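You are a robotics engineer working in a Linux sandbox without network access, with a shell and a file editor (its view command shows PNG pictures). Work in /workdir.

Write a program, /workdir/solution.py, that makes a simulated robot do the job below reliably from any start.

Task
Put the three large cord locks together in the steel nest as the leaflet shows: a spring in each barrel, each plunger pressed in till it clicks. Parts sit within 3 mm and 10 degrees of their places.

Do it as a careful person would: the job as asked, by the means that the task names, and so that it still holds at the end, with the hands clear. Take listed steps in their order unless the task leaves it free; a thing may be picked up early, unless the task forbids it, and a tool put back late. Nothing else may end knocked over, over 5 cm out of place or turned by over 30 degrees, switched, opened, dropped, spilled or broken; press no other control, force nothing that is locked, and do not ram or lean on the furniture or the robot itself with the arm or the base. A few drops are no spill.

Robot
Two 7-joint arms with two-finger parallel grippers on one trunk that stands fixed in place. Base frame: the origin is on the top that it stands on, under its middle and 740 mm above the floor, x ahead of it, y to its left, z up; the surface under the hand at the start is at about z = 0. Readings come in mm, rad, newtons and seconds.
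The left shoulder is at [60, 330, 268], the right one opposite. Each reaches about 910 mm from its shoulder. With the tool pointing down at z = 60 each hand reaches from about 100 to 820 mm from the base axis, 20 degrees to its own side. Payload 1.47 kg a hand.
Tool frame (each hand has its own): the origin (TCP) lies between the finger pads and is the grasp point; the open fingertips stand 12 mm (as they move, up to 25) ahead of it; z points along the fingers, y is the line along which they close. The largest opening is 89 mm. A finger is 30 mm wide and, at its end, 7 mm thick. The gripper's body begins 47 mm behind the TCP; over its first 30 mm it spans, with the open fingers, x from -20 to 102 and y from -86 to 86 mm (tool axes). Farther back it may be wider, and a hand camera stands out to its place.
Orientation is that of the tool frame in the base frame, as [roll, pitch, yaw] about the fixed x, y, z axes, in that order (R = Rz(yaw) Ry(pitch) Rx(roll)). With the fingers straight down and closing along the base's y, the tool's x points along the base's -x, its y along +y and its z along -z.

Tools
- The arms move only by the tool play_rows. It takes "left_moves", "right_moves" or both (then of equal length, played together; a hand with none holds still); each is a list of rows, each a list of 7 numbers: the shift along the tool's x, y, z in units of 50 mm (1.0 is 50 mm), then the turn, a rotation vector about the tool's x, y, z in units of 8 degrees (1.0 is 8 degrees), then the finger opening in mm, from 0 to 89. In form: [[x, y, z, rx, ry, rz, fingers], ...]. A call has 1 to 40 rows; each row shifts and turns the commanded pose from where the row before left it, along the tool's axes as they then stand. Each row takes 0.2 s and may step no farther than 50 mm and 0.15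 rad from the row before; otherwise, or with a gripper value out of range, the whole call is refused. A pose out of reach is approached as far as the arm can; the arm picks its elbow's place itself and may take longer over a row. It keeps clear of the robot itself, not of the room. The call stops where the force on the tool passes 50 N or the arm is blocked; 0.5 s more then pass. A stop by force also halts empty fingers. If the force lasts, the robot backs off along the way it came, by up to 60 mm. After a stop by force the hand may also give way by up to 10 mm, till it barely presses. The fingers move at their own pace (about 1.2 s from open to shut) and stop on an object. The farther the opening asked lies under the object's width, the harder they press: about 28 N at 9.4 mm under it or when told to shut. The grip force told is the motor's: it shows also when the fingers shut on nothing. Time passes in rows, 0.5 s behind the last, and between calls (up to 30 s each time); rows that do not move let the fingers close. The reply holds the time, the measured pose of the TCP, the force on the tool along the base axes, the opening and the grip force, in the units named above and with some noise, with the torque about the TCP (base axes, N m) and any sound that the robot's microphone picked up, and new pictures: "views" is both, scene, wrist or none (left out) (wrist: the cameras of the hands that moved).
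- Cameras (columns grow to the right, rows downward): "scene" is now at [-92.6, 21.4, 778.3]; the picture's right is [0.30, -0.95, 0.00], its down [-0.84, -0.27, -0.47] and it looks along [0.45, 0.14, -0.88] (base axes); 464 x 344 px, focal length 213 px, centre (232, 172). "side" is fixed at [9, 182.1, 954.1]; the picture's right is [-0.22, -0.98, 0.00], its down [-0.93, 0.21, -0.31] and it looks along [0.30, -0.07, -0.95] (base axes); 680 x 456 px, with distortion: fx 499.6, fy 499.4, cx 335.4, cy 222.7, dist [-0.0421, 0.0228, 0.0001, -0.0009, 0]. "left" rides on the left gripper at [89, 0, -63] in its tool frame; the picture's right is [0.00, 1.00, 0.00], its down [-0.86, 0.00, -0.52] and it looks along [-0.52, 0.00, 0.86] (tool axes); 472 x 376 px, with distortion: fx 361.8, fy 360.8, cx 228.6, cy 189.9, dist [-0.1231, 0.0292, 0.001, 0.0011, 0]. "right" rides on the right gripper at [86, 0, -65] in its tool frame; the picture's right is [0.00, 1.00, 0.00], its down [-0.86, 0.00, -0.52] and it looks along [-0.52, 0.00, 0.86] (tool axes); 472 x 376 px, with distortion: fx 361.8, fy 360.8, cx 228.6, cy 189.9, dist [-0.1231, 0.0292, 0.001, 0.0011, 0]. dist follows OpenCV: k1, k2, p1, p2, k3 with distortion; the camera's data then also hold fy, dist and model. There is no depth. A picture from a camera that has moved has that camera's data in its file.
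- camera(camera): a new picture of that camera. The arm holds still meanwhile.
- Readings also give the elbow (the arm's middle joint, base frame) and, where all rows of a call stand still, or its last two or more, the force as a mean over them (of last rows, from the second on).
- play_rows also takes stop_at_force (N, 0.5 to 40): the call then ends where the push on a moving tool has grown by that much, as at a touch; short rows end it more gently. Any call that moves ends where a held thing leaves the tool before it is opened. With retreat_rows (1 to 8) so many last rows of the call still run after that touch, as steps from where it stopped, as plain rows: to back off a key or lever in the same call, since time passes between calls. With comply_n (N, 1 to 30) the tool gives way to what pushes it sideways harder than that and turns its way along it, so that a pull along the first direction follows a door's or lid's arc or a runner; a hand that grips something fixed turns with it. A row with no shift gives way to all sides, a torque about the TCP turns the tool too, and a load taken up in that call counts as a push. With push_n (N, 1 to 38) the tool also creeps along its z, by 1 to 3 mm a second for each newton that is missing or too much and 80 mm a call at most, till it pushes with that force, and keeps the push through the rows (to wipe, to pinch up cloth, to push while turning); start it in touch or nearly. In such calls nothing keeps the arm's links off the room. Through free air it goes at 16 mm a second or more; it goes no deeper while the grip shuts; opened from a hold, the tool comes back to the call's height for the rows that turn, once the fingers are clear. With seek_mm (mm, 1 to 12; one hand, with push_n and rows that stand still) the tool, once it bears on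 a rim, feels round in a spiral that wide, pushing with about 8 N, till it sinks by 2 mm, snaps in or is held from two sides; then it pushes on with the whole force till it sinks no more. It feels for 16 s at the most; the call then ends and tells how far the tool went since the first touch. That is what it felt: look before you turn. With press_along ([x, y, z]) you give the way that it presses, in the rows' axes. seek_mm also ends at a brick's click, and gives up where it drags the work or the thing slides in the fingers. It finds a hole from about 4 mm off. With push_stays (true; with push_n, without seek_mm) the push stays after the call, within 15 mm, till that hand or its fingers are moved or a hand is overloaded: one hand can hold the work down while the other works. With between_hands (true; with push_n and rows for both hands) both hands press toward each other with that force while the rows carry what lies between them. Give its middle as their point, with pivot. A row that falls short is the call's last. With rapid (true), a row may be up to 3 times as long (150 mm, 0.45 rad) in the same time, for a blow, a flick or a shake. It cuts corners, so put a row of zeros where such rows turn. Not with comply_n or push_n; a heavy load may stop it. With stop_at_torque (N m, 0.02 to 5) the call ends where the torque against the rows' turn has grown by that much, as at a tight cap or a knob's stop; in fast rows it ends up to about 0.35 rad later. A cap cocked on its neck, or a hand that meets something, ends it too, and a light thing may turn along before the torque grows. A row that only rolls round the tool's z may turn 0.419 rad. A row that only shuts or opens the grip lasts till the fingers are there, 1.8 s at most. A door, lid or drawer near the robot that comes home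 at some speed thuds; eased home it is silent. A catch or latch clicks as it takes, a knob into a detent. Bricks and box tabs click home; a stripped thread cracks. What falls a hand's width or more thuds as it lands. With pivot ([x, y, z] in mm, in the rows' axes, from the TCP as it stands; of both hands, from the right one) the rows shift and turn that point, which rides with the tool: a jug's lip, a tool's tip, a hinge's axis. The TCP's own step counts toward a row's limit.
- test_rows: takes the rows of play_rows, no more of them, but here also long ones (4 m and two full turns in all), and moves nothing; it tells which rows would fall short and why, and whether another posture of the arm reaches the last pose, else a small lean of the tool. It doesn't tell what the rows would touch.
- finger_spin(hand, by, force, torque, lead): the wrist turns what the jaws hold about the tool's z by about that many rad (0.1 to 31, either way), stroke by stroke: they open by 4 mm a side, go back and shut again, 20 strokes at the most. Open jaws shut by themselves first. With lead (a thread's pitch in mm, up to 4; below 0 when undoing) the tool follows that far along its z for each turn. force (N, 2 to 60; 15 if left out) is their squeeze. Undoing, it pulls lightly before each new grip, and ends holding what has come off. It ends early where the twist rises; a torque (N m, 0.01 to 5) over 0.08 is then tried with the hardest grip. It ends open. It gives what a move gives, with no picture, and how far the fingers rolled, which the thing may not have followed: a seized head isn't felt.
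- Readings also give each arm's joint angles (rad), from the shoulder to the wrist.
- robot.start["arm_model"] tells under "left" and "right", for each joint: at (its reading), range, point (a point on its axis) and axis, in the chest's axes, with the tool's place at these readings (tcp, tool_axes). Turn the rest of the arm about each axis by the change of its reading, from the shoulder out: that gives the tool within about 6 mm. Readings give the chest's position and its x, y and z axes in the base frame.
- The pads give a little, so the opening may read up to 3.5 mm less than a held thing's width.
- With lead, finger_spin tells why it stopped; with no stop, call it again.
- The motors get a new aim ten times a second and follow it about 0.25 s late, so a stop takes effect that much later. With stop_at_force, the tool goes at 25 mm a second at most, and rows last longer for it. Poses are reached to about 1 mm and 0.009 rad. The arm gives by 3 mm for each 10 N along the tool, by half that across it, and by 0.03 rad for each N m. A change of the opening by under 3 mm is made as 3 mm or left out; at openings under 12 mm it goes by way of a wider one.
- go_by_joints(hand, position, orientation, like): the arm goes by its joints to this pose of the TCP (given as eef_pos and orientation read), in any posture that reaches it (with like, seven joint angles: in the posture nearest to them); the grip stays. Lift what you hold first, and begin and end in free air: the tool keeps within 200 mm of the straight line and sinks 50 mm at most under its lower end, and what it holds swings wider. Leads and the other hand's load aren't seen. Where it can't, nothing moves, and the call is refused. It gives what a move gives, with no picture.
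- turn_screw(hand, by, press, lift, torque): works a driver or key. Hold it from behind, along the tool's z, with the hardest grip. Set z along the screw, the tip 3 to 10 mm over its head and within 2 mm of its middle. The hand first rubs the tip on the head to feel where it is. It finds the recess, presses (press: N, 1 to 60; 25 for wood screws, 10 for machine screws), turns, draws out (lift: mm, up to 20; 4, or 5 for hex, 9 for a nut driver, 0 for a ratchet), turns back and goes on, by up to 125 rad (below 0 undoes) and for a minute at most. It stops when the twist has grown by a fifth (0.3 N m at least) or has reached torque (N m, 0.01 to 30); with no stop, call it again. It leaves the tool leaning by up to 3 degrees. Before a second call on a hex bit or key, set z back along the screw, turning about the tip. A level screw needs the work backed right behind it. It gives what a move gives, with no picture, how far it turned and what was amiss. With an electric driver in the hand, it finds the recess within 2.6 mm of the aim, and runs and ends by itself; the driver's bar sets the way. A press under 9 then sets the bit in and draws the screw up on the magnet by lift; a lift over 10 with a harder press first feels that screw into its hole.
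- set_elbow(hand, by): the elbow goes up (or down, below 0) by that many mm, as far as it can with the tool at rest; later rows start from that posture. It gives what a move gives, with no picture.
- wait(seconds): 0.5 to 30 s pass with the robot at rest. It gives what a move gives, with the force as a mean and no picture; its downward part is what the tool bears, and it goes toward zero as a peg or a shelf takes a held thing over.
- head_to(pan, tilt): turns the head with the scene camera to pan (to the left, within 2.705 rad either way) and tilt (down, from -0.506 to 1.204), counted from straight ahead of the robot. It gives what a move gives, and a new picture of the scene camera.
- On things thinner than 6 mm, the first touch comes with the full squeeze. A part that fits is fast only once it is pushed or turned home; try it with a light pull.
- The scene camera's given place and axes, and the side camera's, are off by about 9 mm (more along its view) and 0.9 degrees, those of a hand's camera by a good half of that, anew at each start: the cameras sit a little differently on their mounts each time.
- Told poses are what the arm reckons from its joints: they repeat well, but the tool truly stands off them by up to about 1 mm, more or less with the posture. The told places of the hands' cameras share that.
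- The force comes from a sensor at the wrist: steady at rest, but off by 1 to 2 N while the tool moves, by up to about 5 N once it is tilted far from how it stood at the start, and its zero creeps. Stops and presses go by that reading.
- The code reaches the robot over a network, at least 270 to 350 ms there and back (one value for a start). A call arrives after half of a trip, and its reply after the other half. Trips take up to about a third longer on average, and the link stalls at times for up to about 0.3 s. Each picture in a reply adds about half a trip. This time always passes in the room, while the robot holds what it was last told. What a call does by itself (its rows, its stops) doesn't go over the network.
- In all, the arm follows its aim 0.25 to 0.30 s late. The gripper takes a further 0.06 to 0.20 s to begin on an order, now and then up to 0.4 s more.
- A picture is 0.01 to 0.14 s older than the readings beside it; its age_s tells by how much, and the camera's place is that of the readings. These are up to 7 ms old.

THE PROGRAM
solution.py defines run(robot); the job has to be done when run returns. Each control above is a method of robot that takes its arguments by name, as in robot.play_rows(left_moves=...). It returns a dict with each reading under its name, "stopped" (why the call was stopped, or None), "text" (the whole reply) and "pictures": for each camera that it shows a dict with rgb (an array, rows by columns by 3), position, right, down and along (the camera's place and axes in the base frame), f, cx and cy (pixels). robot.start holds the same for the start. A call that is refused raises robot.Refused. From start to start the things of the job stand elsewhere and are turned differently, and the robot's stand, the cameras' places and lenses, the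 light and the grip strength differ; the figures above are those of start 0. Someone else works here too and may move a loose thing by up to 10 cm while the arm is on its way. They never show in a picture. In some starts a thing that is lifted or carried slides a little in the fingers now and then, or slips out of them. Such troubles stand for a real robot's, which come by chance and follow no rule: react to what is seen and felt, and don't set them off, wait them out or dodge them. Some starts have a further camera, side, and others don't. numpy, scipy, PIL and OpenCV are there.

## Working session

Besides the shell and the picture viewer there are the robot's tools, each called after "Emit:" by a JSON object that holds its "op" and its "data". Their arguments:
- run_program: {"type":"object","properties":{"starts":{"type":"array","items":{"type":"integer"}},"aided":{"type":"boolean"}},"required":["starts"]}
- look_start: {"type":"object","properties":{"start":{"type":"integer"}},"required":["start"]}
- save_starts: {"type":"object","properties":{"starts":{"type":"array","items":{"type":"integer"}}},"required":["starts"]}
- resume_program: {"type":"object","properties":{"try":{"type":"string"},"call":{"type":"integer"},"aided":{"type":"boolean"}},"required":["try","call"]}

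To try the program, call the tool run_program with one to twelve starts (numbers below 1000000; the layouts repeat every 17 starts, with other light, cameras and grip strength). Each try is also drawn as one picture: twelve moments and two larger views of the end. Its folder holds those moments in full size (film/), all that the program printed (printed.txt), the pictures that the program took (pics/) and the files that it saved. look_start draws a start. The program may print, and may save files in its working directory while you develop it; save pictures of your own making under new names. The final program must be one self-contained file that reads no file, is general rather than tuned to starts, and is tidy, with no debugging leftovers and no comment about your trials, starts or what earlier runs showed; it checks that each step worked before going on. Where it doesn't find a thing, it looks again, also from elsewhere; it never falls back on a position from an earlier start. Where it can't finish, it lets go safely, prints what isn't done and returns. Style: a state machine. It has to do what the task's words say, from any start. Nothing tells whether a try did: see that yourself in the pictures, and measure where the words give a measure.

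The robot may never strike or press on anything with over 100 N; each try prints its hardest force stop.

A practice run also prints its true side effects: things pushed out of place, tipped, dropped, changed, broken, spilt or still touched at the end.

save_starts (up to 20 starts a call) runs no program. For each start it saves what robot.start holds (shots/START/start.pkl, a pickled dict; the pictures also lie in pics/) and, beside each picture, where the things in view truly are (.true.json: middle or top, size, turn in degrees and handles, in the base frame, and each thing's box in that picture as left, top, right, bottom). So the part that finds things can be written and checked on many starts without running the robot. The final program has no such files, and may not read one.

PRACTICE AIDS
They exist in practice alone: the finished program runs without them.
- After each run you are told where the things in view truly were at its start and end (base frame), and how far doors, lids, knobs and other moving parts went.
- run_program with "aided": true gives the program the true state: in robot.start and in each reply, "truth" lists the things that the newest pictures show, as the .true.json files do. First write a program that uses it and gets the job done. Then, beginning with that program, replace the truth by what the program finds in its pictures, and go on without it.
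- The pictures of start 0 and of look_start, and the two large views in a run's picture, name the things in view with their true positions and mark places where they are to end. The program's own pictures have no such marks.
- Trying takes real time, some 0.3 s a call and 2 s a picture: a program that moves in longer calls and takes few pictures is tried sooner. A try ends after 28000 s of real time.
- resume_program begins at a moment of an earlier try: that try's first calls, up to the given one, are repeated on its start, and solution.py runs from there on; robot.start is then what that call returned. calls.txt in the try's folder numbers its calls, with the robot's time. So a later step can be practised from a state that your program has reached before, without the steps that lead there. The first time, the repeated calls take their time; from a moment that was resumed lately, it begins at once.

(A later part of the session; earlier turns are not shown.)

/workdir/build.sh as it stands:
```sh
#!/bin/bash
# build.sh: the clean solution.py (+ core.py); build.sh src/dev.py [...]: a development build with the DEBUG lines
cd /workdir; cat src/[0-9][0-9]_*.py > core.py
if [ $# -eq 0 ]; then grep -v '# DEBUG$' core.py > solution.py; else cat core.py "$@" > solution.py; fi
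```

Emit:
{"op": "run_program", "data": {"starts": [260,261,262,263,264,265,266,267,268,269,270,271]}}

```text
start 260: the program ran to its end; ended at 462 s after 265 calls; force stops 0; side effects: none; picture: runs/044_start260/film.png
truly, at the start (base frame, mm): large lock barrel middle [252.0, 440.0, 18.0], turned -104.0 degrees; large lock barrel middle [194.0, 271.0, 18.0], turned 84.0 degrees; large lock spring middle [322.0, 198.0, 7.0], turned 51.0 degrees; large lock barrel middle [447.0, 342.0, 18.0], turned -33.0 degrees; large lock plunger middle [300.0, 125.0, 6.0], turned -26.0 degrees; large lock plunger middle [194.0, 83.0, 6.0], turned -59.0 degrees; large lock plunger middle [166.0, -40.0, 6.0], turned 170.0 degrees; leaflet middle [506.0, 96.0, 133.0], turned -92.0 degrees; plunger rack middle [268.0, -65.0, 9.0], turned -90.0 degrees; barrel rack middle [268.0, 315.0, 9.0], turned -90.0 degrees
truly, at the end (base frame, mm): large lock barrel middle [258.0, 83.0, 24.0], turned 90.0 degrees; large lock barrel middle [258.0, 167.0, 24.0], turned 90.0 degrees; large lock barrel middle [258.0, 125.0, 24.0], turned -90.0 degrees; large lock plunger middle [258.0, 125.0, 40.0], turned -90.0 degrees; large lock plunger middle [258.0, 83.0, 40.0], turned -86.0 degrees; large lock plunger middle [258.0, 167.0, 40.0], turned -91.0 degrees; plunger rack middle [268.0, -65.0, 9.0], turned -90.0 degrees
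Setback in approach: the spring (upright) at (260, 221) is not seen there any more
All three cord locks are together.

start 261: the program ran to its end; ended at 439 s after 250 calls; force stops 0; side effects: none; picture: runs/044_start261/film.png
truly, at the start (base frame, mm): large lock barrel middle [385.0, -102.0, 18.0], turned 85.0 degrees; large lock spring middle [261.0, -107.0, 7.0], turned 69.0 degrees; large lock barrel middle [317.0, -168.0, 18.0], turned 157.0 degrees; large lock spring middle [568.0, -319.0, 7.0], turned 102.0 degrees; large lock barrel middle [413.0, -355.0, 18.0], turned -27.0 degrees; large lock spring middle [397.0, -66.0, 7.0], turned 150.0 degrees; large lock plunger middle [299.0, -231.0, 6.0], turned -126.0 degrees; large lock plunger middle [468.0, -97.0, 6.0], turned -51.0 degrees; large lock plunger middle [355.0, -23.0, 6.0], turned 20.0 degrees; leaflet middle [587.0, 0.0, 133.0], turned -41.0 degrees; barrel rack middle [250.0, -12.0, 9.0], turned -45.0 degrees; plunger rack middle [568.0, -256.0, 9.0], turned -26.0 degrees
truly, at the end (base frame, mm): large lock barrel middle [347.0, -123.0, 24.0], turned 135.0 degrees; large lock spring middle [407.0, -183.0, 17.0], turned 67.0 degrees; large lock barrel middle [377.0, -153.0, 24.0], turned 135.0 degrees; large lock barrel middle [407.0, -183.0, 24.0], turned -45.0 degrees; large lock spring middle [347.0, -123.0, 17.0], turned -72.0 degrees; large lock plunger middle [347.0, -123.0, 40.0], turned -44.0 degrees; large lock plunger middle [407.0, -183.0, 40.0], turned -43.0 degrees; large lock plunger middle [377.0, -153.0, 40.0], turned -44.0 degrees
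Setback in carry: the spring has slipped out
All three cord locks are together.

start 262: the program ran to its end; ended at 417 s after 231 calls; force stops 0; side effects: none; picture: runs/044_start262/film.png
truly, at the start (base frame, mm): large lock barrel middle [470.0, 303.0, 18.0], turned 24.0 degrees; large lock barrel middle [320.0, 236.0, 18.0], turned 10.0 degrees; large lock spring middle [447.0, -59.0, 7.0], turned -125.0 degrees; large lock barrel middle [221.0, 221.0, 18.0], turned -55.0 degrees; large lock spring middle [429.0, -84.0, 7.0], turned -33.0 degrees; large lock plunger middle [449.0, 187.0, 6.0], turned 66.0 degrees; large lock plunger middle [245.0, 163.0, 6.0], turned -48.0 degrees; large lock plunger middle [465.0, -180.0, 6.0], turned -154.0 degrees; plunger rack middle [368.0, -65.0, 9.0], turned -90.0 degrees; barrel rack middle [368.0, 315.0, 9.0], turned -90.0 degrees; leaflet middle [627.0, 178.0, 133.0], turned -90.0 degrees
truly, at the end (base frame, mm): large lock barrel middle [358.0, 83.0, 24.0], turned -90.0 degrees; large lock barrel middle [358.0, 125.0, 24.0], turned -90.0 degrees; large lock barrel middle [358.0, 167.0, 24.0], turned -90.0 degrees; large lock spring middle [359.0, 83.0, 17.0], turned -106.0 degrees; large lock plunger middle [358.0, 83.0, 40.0], turned -91.0 degrees; large lock plunger middle [358.0, 125.0, 40.0], turned -89.0 degrees; large lock plunger middle [358.0, 167.0, 40.0], turned -90.0 degrees; plunger rack middle [368.0, -65.0, 9.0], turned -90.0 degrees
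Setback in insert: the barrel has slipped out
All three cord locks are together.

start 263: the program ran to its end; ended at 435 s after 229 calls; force stops 0; side effects: none; picture: runs/044_start263/film.png
truly, at the start (base frame, mm): large lock barrel middle [143.0, -30.0, 18.0], turned -177.0 degrees; large lock spring middle [373.0, -64.0, 7.0], turned 125.0 degrees; large lock barrel middle [302.0, -169.0, 18.0], turned -62.0 degrees; large lock spring middle [429.0, -47.0, 7.0], turned -117.0 degrees; large lock barrel middle [277.0, -219.0, 18.0], turned 35.0 degrees; large lock spring middle [436.0, -141.0, 7.0], turned 144.0 degrees; large lock plunger middle [466.0, -113.0, 6.0], turned -105.0 degrees; large lock plunger middle [357.0, -275.0, 6.0], turned -28.0 degrees; large lock plunger middle [327.0, -238.0, 6.0], turned 155.0 degrees; leaflet middle [566.0, 29.0, 133.0], turned -44.0 degrees; plunger rack middle [518.0, -281.0, 9.0], turned -45.0 degrees; barrel rack middle [250.0, -12.0, 9.0], turned -45.0 degrees
truly, at the end (base frame, mm): large lock barrel middle [407.0, -183.0, 24.0], turned 135.0 degrees; large lock spring middle [377.0, -153.0, 17.0], turned 83.0 degrees; large lock barrel middle [347.0, -124.0, 24.0], turned -45.0 degrees; large lock spring middle [407.0, -183.0, 17.0], turned -165.0 degrees; large lock barrel middle [377.0, -153.0, 24.0], turned 135.0 degrees; large lock spring middle [347.0, -124.0, 17.0], turned -75.0 degrees; large lock plunger middle [347.0, -124.0, 40.0], turned -45.0 degrees; large lock plunger middle [377.0, -153.0, 40.0], turned -45.0 degrees; large lock plunger middle [407.0, -183.0, 40.0], turned -43.0 degrees
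All three cord locks are together.

start 264: the program ran to its end; ended at 405 s after 217 calls; force stops 0; side effects: none; picture: runs/044_start264/film.png
truly, at the start (base frame, mm): large lock barrel middle [430.0, 170.0, 18.0], turned -93.0 degrees; large lock spring middle [409.0, -199.0, 7.0], turned 6.0 degrees; large lock barrel middle [429.0, 37.0, 18.0], turned -125.0 degrees; large lock barrel middle [426.0, 416.0, 18.0], turned -166.0 degrees; large lock spring middle [423.0, 4.0, 7.0], turned -170.0 degrees; large lock plunger middle [361.0, -214.0, 6.0], turned -119.0 degrees; large lock plunger middle [442.0, -129.0, 6.0], turned -80.0 degrees; large lock plunger middle [471.0, -81.0, 6.0], turned 158.0 degrees; barrel rack middle [368.0, 315.0, 9.0], turned -90.0 degrees; plunger rack middle [368.0, -65.0, 9.0], turned -90.0 degrees; leaflet middle [602.0, 212.0, 133.0], turned -88.0 degrees
truly, at the end (base frame, mm): large lock barrel middle [358.0, 167.0, 24.0], turned -90.0 degrees; large lock barrel middle [358.0, 83.0, 24.0], turned -90.0 degrees; large lock barrel middle [358.0, 125.0, 24.0], turned 90.0 degrees; large lock spring middle [358.0, 125.0, 17.0], turned -74.0 degrees; large lock plunger middle [358.0, 125.0, 40.0], turned -89.0 degrees; large lock plunger middle [358.0, 83.0, 40.0], turned -88.0 degrees; large lock plunger middle [358.0, 167.0, 40.0], turned -94.0 degrees
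All three cord locks are together.

start 265: the program ran to its end; ended at 422 s after 229 calls; force stops 0; side effects: none; picture: runs/044_start265/film.png
truly, at the start (base frame, mm): large lock barrel middle [409.0, -67.0, 18.0], turned -3.0 degrees; large lock spring middle [643.0, -331.0, 7.0], turned 154.0 degrees; large lock barrel middle [315.0, -248.0, 18.0], turned 66.0 degrees; large lock spring middle [443.0, -218.0, 7.0], turned 120.0 degrees; large lock barrel middle [108.0, 26.0, 18.0], turned 76.0 degrees; large lock spring middle [574.0, -242.0, 7.0], turned 136.0 degrees; large lock plunger middle [500.0, -146.0, 6.0], turned 0.0 degrees; large lock plunger middle [282.0, -93.0, 6.0], turned 92.0 degrees; large lock plunger middle [434.0, -377.0, 6.0], turned 52.0 degrees; leaflet middle [597.0, 9.0, 133.0], turned -46.0 degrees; plunger rack middle [518.0, -281.0, 9.0], turned -45.0 degrees; barrel rack middle [250.0, -12.0, 9.0], turned -45.0 degrees
truly, at the end (base frame, mm): large lock barrel middle [347.0, -124.0, 24.0], turned -45.0 degrees; large lock spring middle [377.0, -153.0, 17.0], turned -86.0 degrees; large lock barrel middle [377.0, -153.0, 24.0], turned 135.0 degrees; large lock spring middle [407.0, -183.0, 17.0], turned 119.0 degrees; large lock barrel middle [407.0, -183.0, 24.0], turned 135.0 degrees; large lock spring middle [347.0, -124.0, 17.0], turned -120.0 degrees; large lock plunger middle [347.0, -124.0, 40.0], turned -45.0 degrees; large lock plunger middle [407.0, -183.0, 40.0], turned -46.0 degrees; large lock plunger middle [377.0, -153.0, 40.0], turned -45.0 degrees
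All three cord locks are together.

start 266: the program ran to its end; ended at 377 s after 211 calls; force stops 0; side effects: none; picture: runs/044_start266/film.png
truly, at the start (base frame, mm): large lock barrel middle [275.0, 230.0, 18.0], turned 153.0 degrees; large lock spring middle [319.0, 307.0, 7.0], turned -107.0 degrees; large lock barrel middle [320.0, 347.0, 18.0], turned 5.0 degrees; large lock spring middle [458.0, -18.0, 7.0], turned -79.0 degrees; large lock barrel middle [440.0, 98.0, 18.0], turned 88.0 degrees; large lock spring middle [449.0, -183.0, 7.0], turned 119.0 degrees; large lock plunger middle [479.0, -78.0, 6.0], turned -10.0 degrees; large lock plunger middle [434.0, -217.0, 6.0], turned -93.0 degrees; large lock plunger middle [178.0, -20.0, 6.0], turned -157.0 degrees; leaflet middle [618.0, 95.0, 133.0], turned -92.0 degrees; plunger rack middle [368.0, -65.0, 9.0], turned -90.0 degrees; barrel rack middle [368.0, 315.0, 9.0], turned -90.0 degrees
truly, at the end (base frame, mm): large lock barrel middle [358.0, 125.0, 24.0], turned 91.0 degrees; large lock spring middle [358.0, 125.0, 17.0], turned 161.0 degrees; large lock barrel middle [358.0, 83.0, 24.0], turned -90.0 degrees; large lock spring middle [358.0, 167.0, 17.0], turned -29.0 degrees; large lock barrel middle [358.0, 167.0, 24.0], turned 90.0 degrees; large lock spring middle [358.0, 83.0, 17.0], turned 180.0 degrees; large lock plunger middle [358.0, 167.0, 40.0], turned 91.0 degrees; large lock plunger middle [358.0, 125.0, 40.0], turned -90.0 degrees; large lock plunger middle [358.0, 83.0, 40.0], turned -90.0 degrees
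All three cord locks are together.

start 267: the program ran to its end; ended at 456 s after 248 calls; force stops 0; side effects: none; picture: runs/044_start267/film.png
truly, at the start (base frame, mm): large lock barrel middle [499.0, 457.0, 18.0], turned -131.0 degrees; large lock spring middle [282.0, 195.0, 7.0], turned -143.0 degrees; large lock barrel middle [307.0, 337.0, 18.0], turned 116.0 degrees; large lock spring middle [435.0, -197.0, 7.0], turned 166.0 degrees; large lock barrel middle [281.0, 125.0, 18.0], turned 144.0 degrees; large lock spring middle [449.0, -154.0, 7.0], turned 166.0 degrees; large lock plunger middle [457.0, 206.0, 6.0], turned 42.0 degrees; large lock plunger middle [323.0, 68.0, 6.0], turned 9.0 degrees; large lock plunger middle [438.0, 130.0, 6.0], turned 37.0 degrees; leaflet middle [608.0, 82.0, 133.0], turned -92.0 degrees; plunger rack middle [410.0, -89.0, 9.0], turned -67.0 degrees; barrel rack middle [368.0, 315.0, 9.0], turned -90.0 degrees
truly, at the end (base frame, mm): large lock barrel middle [358.0, 83.0, 24.0], turned 90.0 degrees; large lock spring middle [359.0, 167.0, 17.0], turned -75.0 degrees; large lock barrel middle [358.0, 125.0, 24.0], turned 90.0 degrees; large lock spring middle [358.0, 125.0, 17.0], turned -105.0 degrees; large lock barrel middle [358.0, 167.0, 24.0], turned 90.0 degrees; large lock plunger middle [358.0, 83.0, 40.0], turned -89.0 degrees; large lock plunger middle [358.0, 125.0, 40.0], turned -90.0 degrees; large lock plunger middle [358.0, 167.0, 40.0], turned -91.0 degrees; plunger rack middle [409.0, -89.0, 9.0], turned -66.0 degrees
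All three cord locks are together.

start 268: the program ran to its end; ended at 395 s after 221 calls; force stops 0; side effects: none; picture: runs/044_start268/film.png
truly, at the start (base frame, mm): large lock barrel middle [488.0, 75.0, 18.0], turned 82.0 degrees; large lock spring middle [416.0, -151.0, 7.0], turned 91.0 degrees; large lock barrel middle [177.0, 33.0, 18.0], turned 16.0 degrees; large lock barrel middle [436.0, 483.0, 18.0], turned -94.0 degrees; large lock plunger middle [435.0, 45.0, 6.0], turned 140.0 degrees; large lock plunger middle [266.0, 172.0, 6.0], turned 110.0 degrees; large lock plunger middle [464.0, -77.0, 6.0], turned 91.0 degrees; barrel rack middle [368.0, 315.0, 9.0], turned -90.0 degrees; plunger rack middle [368.0, -65.0, 9.0], turned -90.0 degrees; leaflet middle [621.0, 212.0, 133.0], turned -88.0 degrees
truly, at the end (base frame, mm): large lock barrel middle [358.0, 83.0, 24.0], turned 90.0 degrees; large lock barrel middle [358.0, 167.0, 24.0], turned -90.0 degrees; large lock barrel middle [358.0, 125.0, 24.0], turned -90.0 degrees; large lock spring middle [359.0, 83.0, 17.0], turned -36.0 degrees; large lock plunger middle [358.0, 125.0, 40.0], turned -89.0 degrees; large lock plunger middle [358.0, 167.0, 40.0], turned -93.0 degrees; large lock plunger middle [358.0, 83.0, 40.0], turned 88.0 degrees
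All three cord locks are together.

start 269: the program ran to its end; ended at 551 s after 305 calls; force stops 0; side effects: none; picture: runs/044_start269/film.png
truly, at the start (base frame, mm): large lock barrel middle [423.0, -102.0, 18.0], turned 57.0 degrees; large lock spring middle [288.0, -138.0, 7.0], turned 162.0 degrees; large lock barrel middle [235.0, 77.0, 18.0], turned 81.0 degrees; large lock spring middle [408.0, -185.0, 13.0], turned 42.0 degrees; large lock barrel middle [212.0, -121.0, 18.0], turned 20.0 degrees; large lock spring middle [467.0, -130.0, 7.0], turned -158.0 degrees; large lock plunger middle [346.0, -67.0, 6.0], turned 153.0 degrees; large lock plunger middle [583.0, -370.0, 6.0], turned 146.0 degrees; large lock plunger middle [309.0, -194.0, 6.0], turned 45.0 degrees; leaflet middle [549.0, 23.0, 133.0], turned -45.0 degrees; plunger rack middle [518.0, -281.0, 9.0], turned -45.0 degrees; barrel rack middle [250.0, -12.0, 9.0], turned -45.0 degrees
truly, at the end (base frame, mm): large lock barrel middle [347.0, -124.0, 24.0], turned -45.0 degrees; large lock spring middle [347.0, -124.0, 17.0], turned -84.0 degrees; large lock barrel middle [407.0, -183.0, 24.0], turned 135.0 degrees; large lock spring middle [407.0, -183.0, 17.0], turned -148.0 degrees; large lock barrel middle [377.0, -153.0, 24.0], turned 135.0 degrees; large lock spring middle [377.0, -153.0, 17.0], turned 177.0 degrees; large lock plunger middle [407.0, -183.0, 40.0], turned -45.0 degrees; large lock plunger middle [377.0, -153.0, 40.0], turned -46.0 degrees; large lock plunger middle [347.0, -124.0, 40.0], turned -41.0 degrees
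All three cord locks are together.

start 270: the program ran to its end; ended at 503 s after 284 calls; force stops 0; side effects: none; picture: runs/044_start270/film.png
truly, at the start (base frame, mm): large lock barrel middle [249.0, -1.0, 10.0], turned 38.0 degrees; large lock spring middle [351.0, -80.0, 7.0], turned 168.0 degrees; large lock barrel middle [409.0, -100.0, 18.0], turned -48.0 degrees; large lock spring middle [482.0, -111.0, 7.0], turned -13.0 degrees; large lock barrel middle [445.0, -143.0, 18.0], turned -122.0 degrees; large lock spring middle [494.0, -396.0, 7.0], turned 34.0 degrees; large lock plunger middle [593.0, -228.0, 6.0], turned 123.0 degrees; large lock plunger middle [543.0, -172.0, 6.0], turned -111.0 degrees; large lock plunger middle [340.0, -222.0, 6.0], turned -94.0 degrees; leaflet middle [616.0, -28.0, 133.0], turned -48.0 degrees; plunger rack middle [518.0, -281.0, 9.0], turned -45.0 degrees; barrel rack middle [286.0, 40.0, 9.0], turned -49.0 degrees
truly, at the end (base frame, mm): large lock barrel middle [407.0, -183.0, 24.0], turned -45.0 degrees; large lock spring middle [377.0, -153.0, 17.0], turned 148.0 degrees; large lock barrel middle [347.0, -124.0, 24.0], turned -45.0 degrees; large lock barrel middle [377.0, -153.0, 24.0], turned -46.0 degrees; large lock plunger middle [407.0, -183.0, 40.0], turned -46.0 degrees; large lock plunger middle [347.0, -124.0, 40.0], turned -45.0 degrees; large lock plunger middle [377.0, -153.0, 40.0], turned -47.0 degrees
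Setback in take: the fingers did not close on the spring (upright) at (351, -82)
All three cord locks are together.

start 271: the program ran to its end; ended at 512 s after 273 calls; force stops 0; side effects: none; picture: runs/044_start271/film.png
truly, at the start (base frame, mm): large lock barrel middle [130.0, -117.0, 18.0], turned 125.0 degrees; large lock spring middle [323.0, -528.0, 7.0], turned -3.0 degrees; large lock barrel middle [207.0, -250.0, 18.0], turned -71.0 degrees; large lock spring middle [382.0, -260.0, 7.0], turned -58.0 degrees; large lock barrel middle [442.0, -5.0, 18.0], turned -54.0 degrees; large lock spring middle [371.0, -174.0, 7.0], turned -19.0 degrees; large lock plunger middle [230.0, -498.0, 6.0], turned 105.0 degrees; large lock plunger middle [367.0, -325.0, 6.0], turned 94.0 degrees; large lock plunger middle [168.0, -304.0, 6.0], turned 131.0 degrees; barrel rack middle [318.0, -35.0, 9.0], turned -90.0 degrees; plunger rack middle [318.0, -415.0, 9.0], turned -90.0 degrees; leaflet middle [535.0, -313.0, 133.0], turned -82.0 degrees
truly, at the end (base frame, mm): large lock barrel middle [308.0, -225.0, 24.0], turned 90.0 degrees; large lock spring middle [308.0, -267.0, 17.0], turned 83.0 degrees; large lock barrel middle [308.0, -183.0, 24.0], turned -90.0 degrees; large lock barrel middle [308.0, -267.0, 24.0], turned -90.0 degrees; large lock plunger middle [308.0, -267.0, 40.0], turned -91.0 degrees; large lock plunger middle [308.0, -183.0, 40.0], turned -91.0 degrees; large lock plunger middle [308.0, -225.0, 40.0], turned -92.0 degrees
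Setback in take: the fingers did not close on the spring (upright) at (382, -260)
Setback in carry: the plunger cannot be brought to its place
All three cord locks are together.
```

```bash
cd /workdir && md5sum solution.py && cmp solution.py runs/044_start271/solution.py && echo same
```

```text
e54827e11735665e0aa4df20f924dfe5  solution.py
same
```

View /workdir/runs/044_start271/film.png

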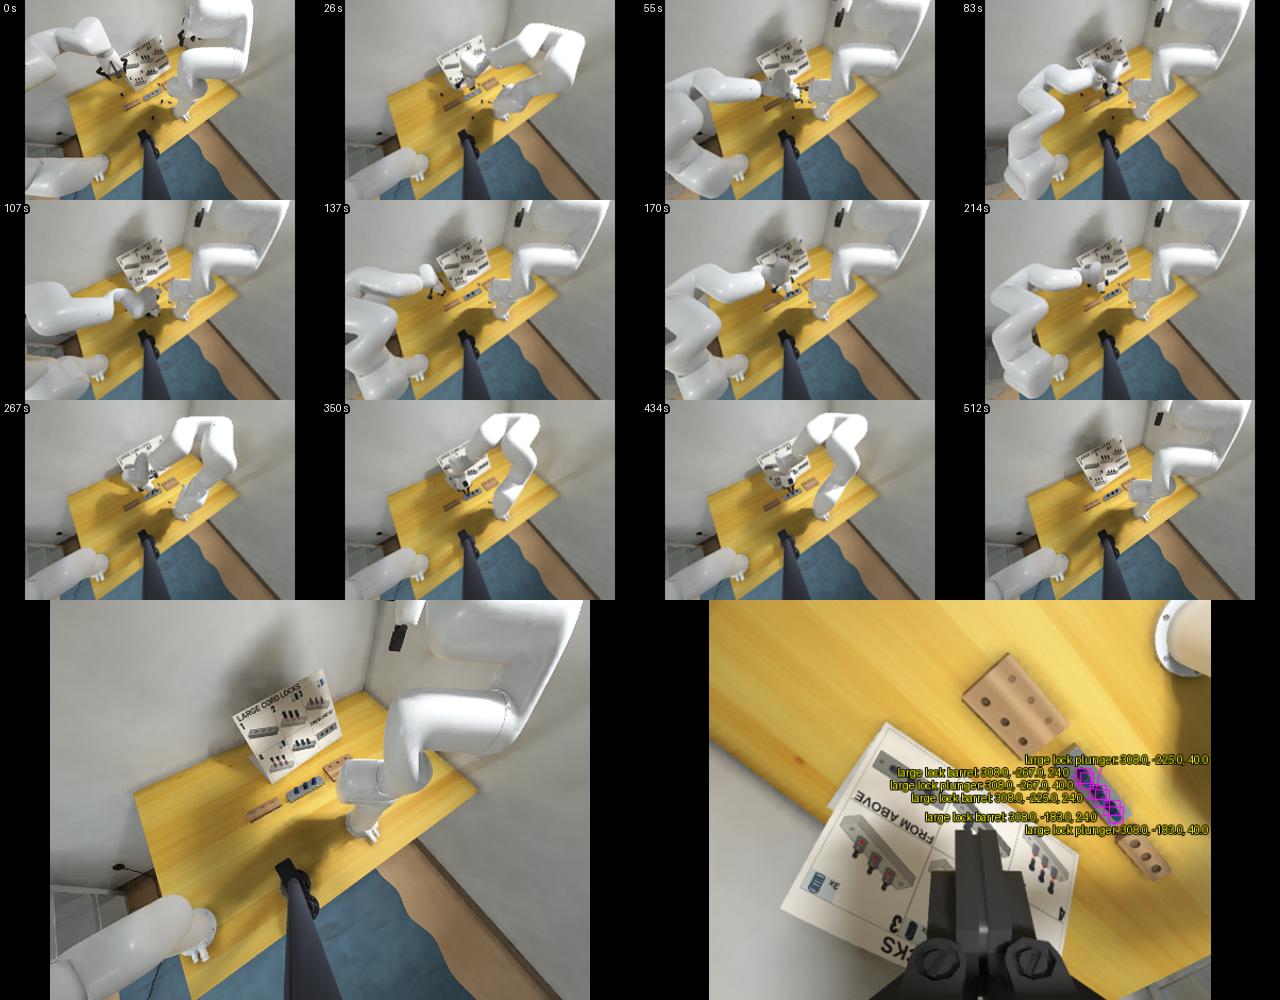

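View /workdir/runs/044_start269/film.png

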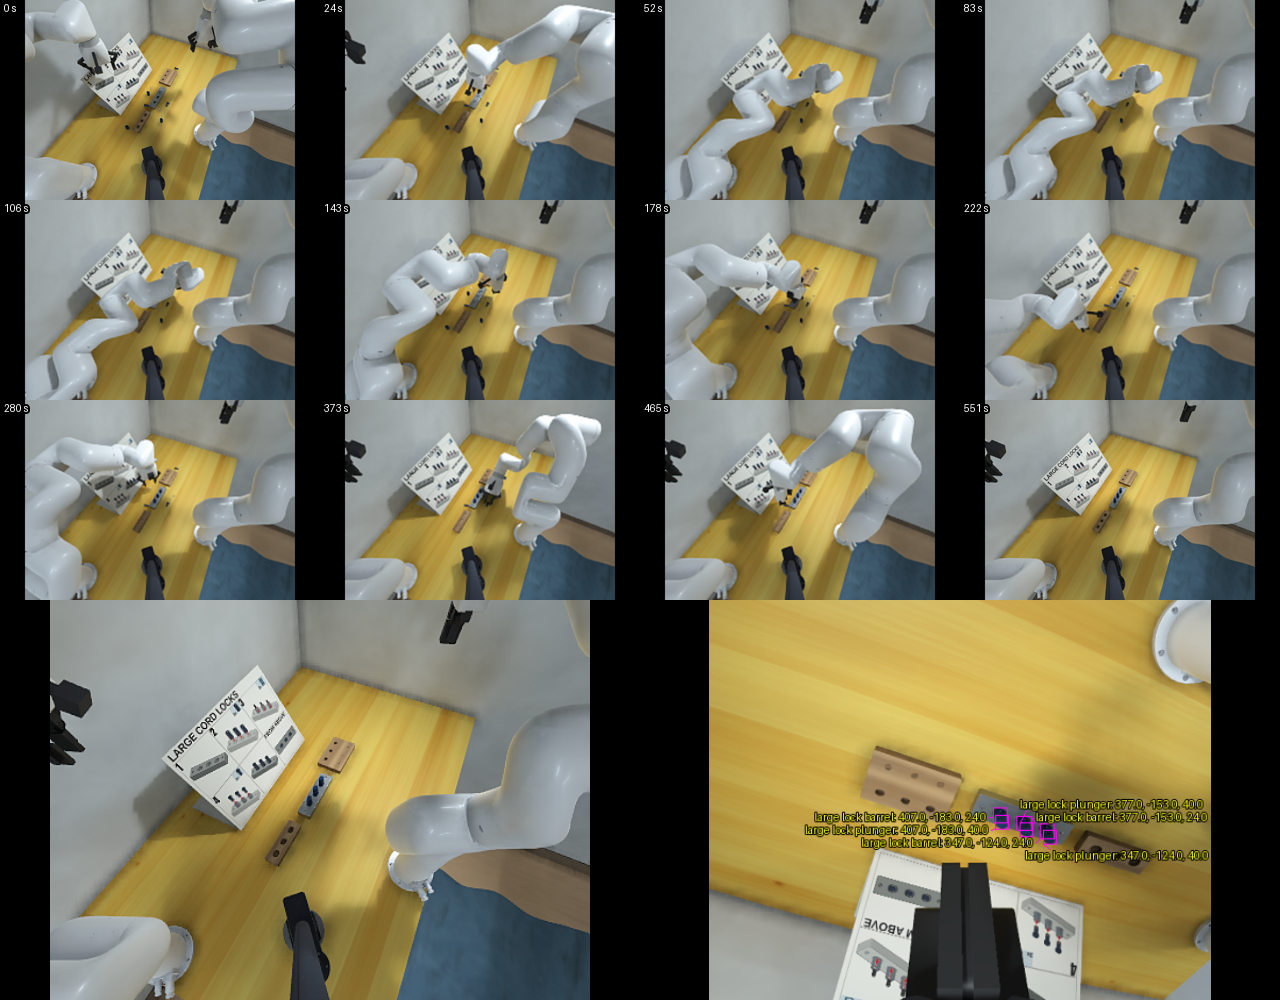

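Emit:
{"op": "run_program", "data": {"starts": [272,273,274,275,276,288,293,290]}}

```text
start 272: the program ran to its end; ended at 435 s after 237 calls; force stops 0; side effects: none; picture: runs/045_start272/film.png
truly, at the start (base frame, mm): large lock barrel middle [296.0, 327.0, 18.0], turned 49.0 degrees; large lock spring middle [434.0, 88.0, 7.0], turned 46.0 degrees; large lock barrel middle [451.0, 184.0, 18.0], turned -175.0 degrees; large lock barrel middle [299.0, 83.0, 18.0], turned 155.0 degrees; large lock plunger middle [232.0, 188.0, 6.0], turned 7.0 degrees; large lock plunger middle [442.0, 247.0, 6.0], turned -54.0 degrees; large lock plunger middle [220.0, -154.0, 6.0], turned 104.0 degrees; leaflet middle [609.0, 96.0, 133.0], turned -85.0 degrees; plunger rack middle [368.0, -65.0, 9.0], turned -90.0 degrees; barrel rack middle [368.0, 315.0, 9.0], turned -90.0 degrees
truly, at the end (base frame, mm): large lock barrel middle [358.0, 83.0, 24.0], turned -90.0 degrees; large lock barrel middle [358.0, 125.0, 24.0], turned 90.0 degrees; large lock barrel middle [358.0, 167.0, 24.0], turned -90.0 degrees; large lock plunger middle [358.0, 167.0, 40.0], turned -90.0 degrees; large lock plunger middle [358.0, 83.0, 40.0], turned -91.0 degrees; large lock plunger middle [358.0, 125.0, 40.0], turned -92.0 degrees; plunger rack middle [368.0, -65.0, 9.0], turned -90.0 degrees
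Setback in approach: the spring (upright) at (247, -109) is not seen there any more
All three cord locks are together.

start 273: the program ran to its end; ended at 67 s after 39 calls; force stops 0; side effects: none; picture: runs/045_start273/film.png
truly, at the start (base frame, mm): large lock barrel middle [210.0, 85.0, 18.0], turned -123.0 degrees; large lock spring middle [309.0, -486.0, 7.0], turned -2.0 degrees; large lock barrel middle [159.0, -127.0, 18.0], turned -19.0 degrees; large lock barrel middle [120.0, 51.0, 18.0], turned 155.0 degrees; large lock spring middle [346.0, -380.0, 7.0], turned 33.0 degrees; large lock plunger middle [334.0, 31.0, 6.0], turned 153.0 degrees; large lock plunger middle [346.0, -219.0, 6.0], turned -141.0 degrees; large lock plunger middle [216.0, -55.0, 6.0], turned -106.0 degrees; leaflet middle [496.0, -208.0, 133.0], turned -89.0 degrees; barrel rack middle [268.0, 15.0, 9.0], turned -90.0 degrees; plunger rack middle [268.0, -365.0, 9.0], turned -90.0 degrees
truly, at the end (base frame, mm): large lock barrel middle [210.0, 85.0, 18.0], turned -123.0 degrees; large lock spring middle [309.0, -486.0, 7.0], turned -2.0 degrees; large lock barrel middle [159.0, -127.0, 18.0], turned -19.0 degrees; large lock spring middle [261.0, -176.0, 13.0], turned 27.0 degrees; large lock barrel middle [120.0, 51.0, 18.0], turned 155.0 degrees; large lock plunger middle [334.0, 31.0, 6.0], turned 153.0 degrees; large lock plunger middle [346.0, -219.0, 6.0], turned -141.0 degrees; large lock plunger middle [216.0, -55.0, 6.0], turned -106.0 degrees
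Setback in size_up_pocket: no hand can reach over the nest
Setback in size_up_pocket: no hand can reach over the nest
Setback in size_up_pocket: no hand can reach over the nest
Setback in size_up_pocket: no hand can reach over the nest
Setback in size_up_pocket: no hand can reach over the nest
Setback in size_up_pocket: no hand can reach over the nest
Setback in size_up_pocket: no hand can reach over the nest
Setback in size_up_pocket: no hand can reach over the nest
Setback in size_up_pocket: no hand can reach over the nest
Setback in size_up_pocket: no hand can reach over the nest
Setback in size_up_pocket: no hand can reach over the nest
Setback in size_up_pocket: no hand can reach over the nest
Setback in size_up_pocket: no hand can reach over the nest
Setback in size_up_pocket: no hand can reach over the nest
Setback in size_up_pocket: no hand can reach over the nest
Setback in size_up_pocket: no hand can reach over the nest
Setback in size_up_pocket: no hand can reach over the nest
Not done: cord lock 1 has no barrel, no spring, no plunger.
Not done: cord lock 2 has no barrel, no spring, no plunger.
Not done: cord lock 3 has no barrel, no spring, no plunger.

start 274: the program ran to its end; ended at 423 s after 235 calls; force stops 0; side effects: none; picture: runs/045_start274/film.png
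truly, at the start (base frame, mm): large lock barrel middle [304.0, -249.0, 18.0], turned 25.0 degrees; large lock spring middle [518.0, -169.0, 7.0], turned 115.0 degrees; large lock barrel middle [360.0, -91.0, 18.0], turned -13.0 degrees; large lock spring middle [460.0, -356.0, 7.0], turned -64.0 degrees; large lock barrel middle [194.0, -78.0, 18.0], turned 25.0 degrees; large lock spring middle [404.0, -119.0, 7.0], turned -66.0 degrees; large lock plunger middle [374.0, -286.0, 6.0], turned -110.0 degrees; large lock plunger middle [607.0, -268.0, 6.0], turned -163.0 degrees; large lock plunger middle [273.0, -120.0, 6.0], turned 59.0 degrees; leaflet middle [566.0, -9.0, 133.0], turned -42.0 degrees; plunger rack middle [518.0, -281.0, 9.0], turned -45.0 degrees; barrel rack middle [250.0, -12.0, 9.0], turned -45.0 degrees
truly, at the end (base frame, mm): large lock barrel middle [377.0, -153.0, 24.0], turned 135.0 degrees; large lock spring middle [377.0, -154.0, 17.0], turned 87.0 degrees; large lock barrel middle [347.0, -123.0, 24.0], turned -45.0 degrees; large lock barrel middle [407.0, -183.0, 24.0], turned 135.0 degrees; large lock spring middle [347.0, -124.0, 17.0], turned 1.0 degrees; large lock plunger middle [377.0, -153.0, 40.0], turned -44.0 degrees; large lock plunger middle [347.0, -123.0, 40.0], turned -43.0 degrees; large lock plunger middle [407.0, -183.0, 40.0], turned -44.0 degrees
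All three cord locks are together.

start 275: the program ran to its end; ended at 420 s after 217 calls; force stops 1, the hardest at 54 N; side effects: none; picture: runs/045_start275/film.png
truly, at the start (base frame, mm): large lock barrel middle [261.0, -151.0, 18.0], turned -155.0 degrees; large lock spring middle [481.0, -383.0, 7.0], turned 108.0 degrees; large lock barrel middle [379.0, -41.0, 18.0], turned -158.0 degrees; large lock spring middle [502.0, -151.0, 7.0], turned 25.0 degrees; large lock barrel middle [454.0, -145.0, 18.0], turned 154.0 degrees; large lock spring middle [654.0, -272.0, 7.0], turned 32.0 degrees; large lock plunger middle [378.0, -346.0, 6.0], turned -147.0 degrees; large lock plunger middle [387.0, -264.0, 6.0], turned -152.0 degrees; large lock plunger middle [326.0, -156.0, 6.0], turned -33.0 degrees; leaflet middle [569.0, 26.0, 133.0], turned -44.0 degrees; plunger rack middle [518.0, -281.0, 9.0], turned -45.0 degrees; barrel rack middle [250.0, -12.0, 9.0], turned -45.0 degrees
truly, at the end (base frame, mm): large lock barrel middle [407.0, -183.0, 24.0], turned -45.0 degrees; large lock spring middle [377.0, -153.0, 17.0], turned -115.0 degrees; large lock barrel middle [377.0, -153.0, 24.0], turned -45.0 degrees; large lock spring middle [348.0, -123.0, 17.0], turned 163.0 degrees; large lock barrel middle [347.0, -124.0, 24.0], turned 135.0 degrees; large lock spring middle [407.0, -183.0, 17.0], turned -7.0 degrees; large lock plunger middle [377.0, -153.0, 40.0], turned -48.0 degrees; large lock plunger middle [347.0, -124.0, 40.0], turned -44.0 degrees; large lock plunger middle [407.0, -183.0, 40.0], turned -45.0 degrees
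Setback in approach: the left hand did not arrive: stopped (left hand): the force on the tool passed its limit at 54 N (the readings are from after the stop); the commanded pose is now the measured one
All three cord locks are together.

start 276: the program ran to its end; ended at 486 s after 255 calls; force stops 0; side effects: none; picture: runs/045_start276/film.png
truly, at the start (base frame, mm): large lock barrel middle [356.0, -184.0, 18.0], turned -87.0 degrees; large lock barrel middle [181.0, 124.0, 18.0], turned -179.0 degrees; large lock barrel middle [163.0, -186.0, 18.0], turned -164.0 degrees; large lock plunger middle [208.0, -10.0, 6.0], turned -180.0 degrees; large lock plunger middle [201.0, -160.0, 6.0], turned 171.0 degrees; large lock plunger middle [191.0, -271.0, 6.0], turned -113.0 degrees; leaflet middle [494.0, -207.0, 133.0], turned -94.0 degrees; barrel rack middle [268.0, 15.0, 9.0], turned -90.0 degrees; plunger rack middle [268.0, -365.0, 9.0], turned -90.0 degrees
truly, at the end (base frame, mm): large lock barrel middle [258.0, -175.0, 24.0], turned -90.0 degrees; large lock barrel middle [258.0, -217.0, 24.0], turned -90.0 degrees; large lock barrel middle [258.0, -133.0, 24.0], turned -91.0 degrees; large lock plunger middle [258.0, -133.0, 40.0], turned -91.0 degrees; large lock plunger middle [258.0, -175.0, 40.0], turned -91.0 degrees; large lock plunger middle [258.0, -217.0, 40.0], turned -89.0 degrees
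All three cord locks are together.

start 288: the program ran to its end; ended at 568 s after 301 calls; force stops 0; side effects: none; picture: runs/045_start288/film.png
truly, at the start (base frame, mm): large lock barrel middle [130.0, -117.0, 18.0], turned 125.0 degrees; large lock barrel middle [207.0, -250.0, 18.0], turned -71.0 degrees; large lock spring middle [382.0, -260.0, 7.0], turned -58.0 degrees; large lock barrel middle [442.0, -5.0, 18.0], turned -54.0 degrees; large lock spring middle [371.0, -174.0, 7.0], turned -19.0 degrees; large lock plunger middle [230.0, -498.0, 6.0], turned 105.0 degrees; large lock plunger middle [367.0, -325.0, 6.0], turned 94.0 degrees; large lock plunger middle [168.0, -304.0, 6.0], turned 131.0 degrees; leaflet middle [535.0, -313.0, 133.0], turned -82.0 degrees; plunger rack middle [318.0, -415.0, 9.0], turned -90.0 degrees; barrel rack middle [318.0, -35.0, 9.0], turned -90.0 degrees
truly, at the end (base frame, mm): large lock barrel middle [308.0, -225.0, 24.0], turned 90.0 degrees; large lock barrel middle [308.0, -183.0, 24.0], turned -90.0 degrees; large lock spring middle [307.0, -267.0, 17.0], turned -156.0 degrees; large lock barrel middle [308.0, -267.0, 24.0], turned -90.0 degrees; large lock plunger middle [308.0, -267.0, 40.0], turned -90.0 degrees; large lock plunger middle [308.0, -183.0, 40.0], turned -91.0 degrees; large lock plunger middle [308.0, -225.0, 40.0], turned -91.0 degrees
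Setback in take: the spring has slipped out
Setback in carry: the plunger cannot be brought to its place
All three cord locks are together.

start 293: the program ran to its end; ended at 484 s after 261 calls; force stops 0; side effects: none; picture: runs/045_start293/film.png
truly, at the start (base frame, mm): large lock barrel middle [356.0, -184.0, 18.0], turned -87.0 degrees; large lock barrel middle [181.0, 124.0, 18.0], turned -179.0 degrees; large lock barrel middle [163.0, -186.0, 18.0], turned -164.0 degrees; large lock spring middle [308.0, -251.0, 7.0], turned -126.0 degrees; large lock plunger middle [208.0, -10.0, 6.0], turned -180.0 degrees; large lock plunger middle [201.0, -160.0, 6.0], turned 171.0 degrees; large lock plunger middle [191.0, -271.0, 6.0], turned -113.0 degrees; plunger rack middle [268.0, -365.0, 9.0], turned -90.0 degrees; leaflet middle [494.0, -207.0, 133.0], turned -94.0 degrees; barrel rack middle [268.0, 15.0, 9.0], turned -90.0 degrees
truly, at the end (base frame, mm): large lock barrel middle [258.0, -175.0, 24.0], turned -90.0 degrees; large lock barrel middle [258.0, -217.0, 24.0], turned -90.0 degrees; large lock barrel middle [258.0, -133.0, 24.0], turned -90.0 degrees; large lock plunger middle [258.0, -133.0, 40.0], turned -92.0 degrees; large lock plunger middle [258.0, -175.0, 40.0], turned -90.0 degrees; large lock plunger middle [258.0, -217.0, 40.0], turned -88.0 degrees
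All three cord locks are together.

start 290: the program ran to its end; ended at 89 s after 52 calls; force stops 0; side effects: none; picture: runs/045_start290/film.png
truly, at the start (base frame, mm): large lock barrel middle [210.0, 85.0, 18.0], turned -123.0 degrees; large lock spring middle [309.0, -486.0, 7.0], turned -2.0 degrees; large lock barrel middle [159.0, -127.0, 18.0], turned -19.0 degrees; large lock barrel middle [120.0, 51.0, 18.0], turned 155.0 degrees; large lock spring middle [346.0, -380.0, 7.0], turned 33.0 degrees; large lock plunger middle [334.0, 31.0, 6.0], turned 153.0 degrees; large lock plunger middle [346.0, -219.0, 6.0], turned -141.0 degrees; large lock plunger middle [216.0, -55.0, 6.0], turned -106.0 degrees; leaflet middle [496.0, -208.0, 133.0], turned -89.0 degrees; plunger rack middle [268.0, -365.0, 9.0], turned -90.0 degrees; barrel rack middle [268.0, 15.0, 9.0], turned -90.0 degrees
truly, at the end (base frame, mm): large lock barrel middle [210.0, 85.0, 18.0], turned -123.0 degrees; large lock spring middle [309.0, -486.0, 7.0], turned -2.0 degrees; large lock barrel middle [159.0, -127.0, 18.0], turned -19.0 degrees; large lock spring middle [257.0, -181.0, 13.0], turned 32.0 degrees; large lock barrel middle [120.0, 51.0, 18.0], turned 155.0 degrees; large lock plunger middle [334.0, 31.0, 6.0], turned 153.0 degrees; large lock plunger middle [346.0, -219.0, 6.0], turned -141.0 degrees; large lock plunger middle [216.0, -55.0, 6.0], turned -106.0 degrees
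Setback in size_up_pocket: no hand can reach over the nest
Setback in size_up_pocket: no hand can reach over the nest
Setback in size_up_pocket: no hand can reach over the nest
Setback in size_up_pocket: no hand can reach over the nest
Setback in size_up_pocket: no hand can reach over the nest
Setback in size_up_pocket: no hand can reach over the nest
Setback in size_up_pocket: no hand can reach over the nest
Setback in size_up_pocket: no hand can reach over the nest
Setback in size_up_pocket: no hand can reach over the nest
Setback in size_up_pocket: no hand can reach over the nest
Setback in size_up_pocket: no hand can reach over the nest
Setback in size_up_pocket: no hand can reach over the nest
Setback in size_up_pocket: no hand can reach over the nest
Setback in size_up_pocket: no hand can reach over the nest
Setback in size_up_pocket: no hand can reach over the nest
Setback in size_up_pocket: no hand can reach over the nest
Not done: cord lock 1 has no barrel, no spring, no plunger.
Not done: cord lock 2 has no barrel, no spring, no plunger.
Not done: cord lock 3 has no barrel, no spring, no plunger.
```

```bash
cd /workdir && cat src/75_tip.py; cat runs/045_start275/calls.txt | awk '{printf "%s:%s:%s ", $1,$2,$4} /wait/{print "<<<"}' | cut -c1-6000; ./build.sh src/dev.py
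```

```text
# ---------------------------------------------------------------- tipping a spring out of a pocket

POCKET_END, POCKET_BEVEL = 10.45, 3.0    # from a pocket's middle to its end wall; the bevel round its mouth
FINGER_DEPTH = 9.2                       # how deep a fingertip's corner goes into the middle of a pocket
WALL_FRICTION = rad(22)
AHEAD = np.array([1.0, 0.0, 0.0])


def corner_pose(place, yaw, opening):
    """The tool's pose, leaning by half a right angle, with the lowest inner corner of one fingertip at a place.

    The place's x points to the other finger.
    """
    turn = tool_turn(yaw, np.pi / 4)
    side = np.sign(turn[:, 1] @ place[:3, 0])
    return frame(turn, place[:3, 3] - turn @ [-15, -side * opening / 2, tip_reach(opening)])


def tipping_path(depth):
    """The way of a fingertip that drags a standing spring up a pocket's end wall, over the bevel and onto the nest.

    Gives its place from the middle of the pocket's mouth, the way that it pushes and the spring's tilt in degrees.
    The push always runs through the point where the spring bears on the nest, so that the spring does not twist away.
    """
    lever, rise = SPRING.width / math.cos(WALL_FRICTION), SPRING.width * math.tan(WALL_FRICTION)
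    rim = POCKET_END + POCKET_BEVEL
    bearings = np.array([(POCKET_END, rise - depth, 0), (POCKET_END, -POCKET_BEVEL, 0), (POCKET_END, -POCKET_BEVEL, 45),
                         (rim, 0, 45), (rim, 0, 90), (rim + 11.5, 0, 90)])
    run = np.r_[0, np.cumsum(norm(np.diff(bearings, axis=0) * [1, 1, rad(lever)]))]
    for at in np.linspace(0, run[-1], round(run[-1] / 1.3)):
        x, z, tilt = (np.interp(at, run, column) for column in bearings.T)
        way = rot_y(rad(tilt) - WALL_FRICTION) @ AHEAD
        yield np.array([x, 0, z]) - lever * way, way, tilt


class Fingertip:
    """The lowest corner of one finger, steered by place and by force in the frame of a pocket's mouth."""

    def __init__(self, hand, mouth, yaw, opening):
        self.hand, self.mouth, self.yaw, self.opening = hand, mouth, yaw, opening
        self.give = mouth[:3, :3].T @ hand.arm.give(hand.q, mouth[:3, 3]) @ mouth[:3, :3]
        self.trim = np.zeros(3)

    def pose_at(self, *place):
        return corner_pose(self.mouth @ shift(*place), self.yaw, self.opening)

    def place_of(self, pose):
        return (inv(self.mouth) @ pose @ inv(self.pose_at()) @ self.mouth)[:3, 3]

    @property
    def force(self):
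        return (self.hand.force - self.hand.idle_force) @ self.mouth[:3, :3]

    def set_trim(self):
        """Note how far the arm stands off its aim, apart from giving way to the force."""
        self.trim = self.place_of(self.hand.aim) - self.place_of(self.hand.pose) + self.give @ self.force

    def push(self, place, way, strength):
        """Go to a place while pushing one way with a given force; gives the force reached."""
        self.hand.glide(self.pose_at(*place + strength * self.give @ way + self.trim), 1)
        miss, pressed = place - self.place_of(self.hand.pose), -self.force @ way
        self.trim += 0.5 * (miss - miss @ way * way) + 0.4 * (strength - pressed) * self.give @ way
        return pressed


1:1.8:play_rows 2:3.0:play_rows 3:6.5:go_by_joints 4:10.3:go_by_joints 5:10.8:camera 6:13.4:go_by_joints 7:14.0:camera 8:16.4:go_by_joints 9:16.9:camera 10:19.8:go_by_joints 11:20.2:camera 12:22.8:go_by_joints 13:24.9:play_rows 14:25.3:camera 15:30.9:go_by_joints 16:33.4:go_by_joints 17:35.3:go_by_joints 18:35.8:camera 19:40.2:go_by_joints 20:42.2:play_rows 21:42.7:camera 22:49.3:go_by_joints 23:50.4:play_rows 24:50.8:camera 25:52.9:play_rows 26:55.8:play_rows 27:57.6:play_rows 28:59.4:play_rows 29:61.1:go_by_joints 30:61.5:camera 31:63.3:play_rows 32:68.8:play_rows 33:70.1:play_rows 34:71.7:play_rows 35:72.9:play_rows 36:73.3:camera 37:77.7:go_by_joints 38:79.2:play_rows 39:79.6:camera 40:81.5:play_rows 41:84.5:play_rows 42:86.2:play_rows 43:87.9:play_rows 44:91.4:go_by_joints 45:91.8:camera 46:93.7:play_rows 47:98.9:play_rows 48:100.4:play_rows 49:101.8:play_rows 50:102.9:play_rows 51:103.4:camera 52:107.0:go_by_joints 53:108.2:play_rows 54:108.8:camera 55:110.6:play_rows 56:113.6:play_rows 57:115.1:play_rows 58:116.8:play_rows 59:119.8:go_by_joints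 60:120.3:camera 61:122.1:play_rows 62:125.5:play_rows 63:126.6:play_rows 64:127.8:play_rows 65:131.0:play_rows 66:132.8:play_rows 67:134.2:play_rows 68:135.5:play_rows 69:135.9:camera 70:140.6:go_by_joints 71:142.3:play_rows 72:142.8:camera 73:144.5:play_rows 74:148.6:play_rows 75:150.5:play_rows 76:152.2:play_rows 77:156.2:go_by_joints 78:156.7:camera 79:158.2:play_rows 80:161.5:play_rows 81:162.9:play_rows 82:164.3:play_rows 83:165.5:play_rows 84:168.4:go_by_joints 85:170.4:play_rows 86:170.8:camera 87:174.1:go_by_joints 88:177.3:go_by_joints 89:179.7:go_by_joints 90:181.1:wait <<<
91:182.4:play_rows 92:185.5:go_by_joints 93:188.6:go_by_joints 94:190.0:play_rows 95:190.4:camera 96:192.1:play_rows 97:196.1:play_rows 98:197.7:play_rows 99:199.5:play_rows 100:202.6:go_by_joints 101:203.0:camera 102:204.6:play_rows 103:208.0:play_rows 104:209.6:play_rows 105:210.9:play_rows 106:212.1:play_rows 107:214.0:go_by_joints 108:215.7:play_rows 109:216.1:camera 110:220.6:go_by_joints 111:222.3:play_rows 112:222.8:camera 113:224.5:play_rows 114:228.5:play_rows 115:230.8:play_rows 116:232.5:play_rows 117:234.9:go_by_joints 118:235.5:camera 119:237.1:play_rows 120:240.4:play_rows 121:242.1:play_rows 122:243.4:play_rows 123:244.6:play_rows 124:247.1:go_by_joints 125:249.1:play_rows 126:249.5:camera 127:251.9:go_by_joints 128:253.8:play_rows 129:254.2:camera 130:255.8:play_rows 131:260.2:play_rows 132:262.1:play_rows 133:263.3:play_rows 134:265.0:play_rows 135:266.8:play_rows 136:271.1:go_by_joints 137:271.6:camera 138:273.1:play_rows 139:277.2:play_rows 140:278.7:play_rows 141:280.1:play_rows 142:281.2:play_rows 143:283.4:go_by_joints 144:285.0:play_rows 145:285.4:camera 146:286.8:play_rows 147:290.6:play_rows 148:291.8:play_rows 149:292.9:play_rows 150:294.1:play_rows 151:295.2:play_rows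 152:297.1:play_rows 153:298.4:play_rows 154:302.7:go_by_joints 155:304.4:play_rows 156:304.8:camera 157:306.5:play_rows 158:310.8:play_rows 159:313.0:play_rows 160:314.1:play_rows 161:315.9:play_rows 162:317.6:play_rows 163:322.2:go_by_joints 164:322.6:camera 165:324.1:play_rows 166:328.9:play_rows 167:330.2:play_rows 168:331.5:play_rows 169:332.7:play_rows 170:334.7:go_by_joints 171:336.3:play_rows 172:336.7:camera 173:338.1:play_rows 174:341.8:play_rows 175:343.0:play_rows 176:344.1:play_rows 177:345.3:play_rows 178:346.4:play_rows 179:347.5:play_rows 180:349.6:play_rows 181:350.7:play_rows 182:354.1:go_by_joints 183:357.6:go_by_joints 184:361.4:go_by_joints 185:363.2:play_rows 186:363.6:camera 187:365.5:play_rows 188:369.8:play_rows 189:372.1:play_rows 190:373.2:play_rows 191:375.0:play_rows 192:376.7:play_rows 193:378.8:go_by_joints 194:380.9:go_by_joints 195:381.4:camera 196:383.0:play_rows 197:387.8:play_rows 198:389.1:play_rows 199:390.5:play_rows 200:391.7:play_rows 201:393.7:go_by_joints 202:395.2:play_rows 203:395.6:camera 204:397.0:play_rows 205:400.7:play_rows 206:401.8:play_rows 207:403.0:play_rows 208:404.2:play_rows 209:405.4:play_rows 210:406.5:play_rows 211:407.8:play_rows 212:408.9:play_rows 213:411.3:play_rows 214:412.4:play_rows 215:413.8:play_rows 216:416.9:go_by_joints 217:420.0:go_by_joints 
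```

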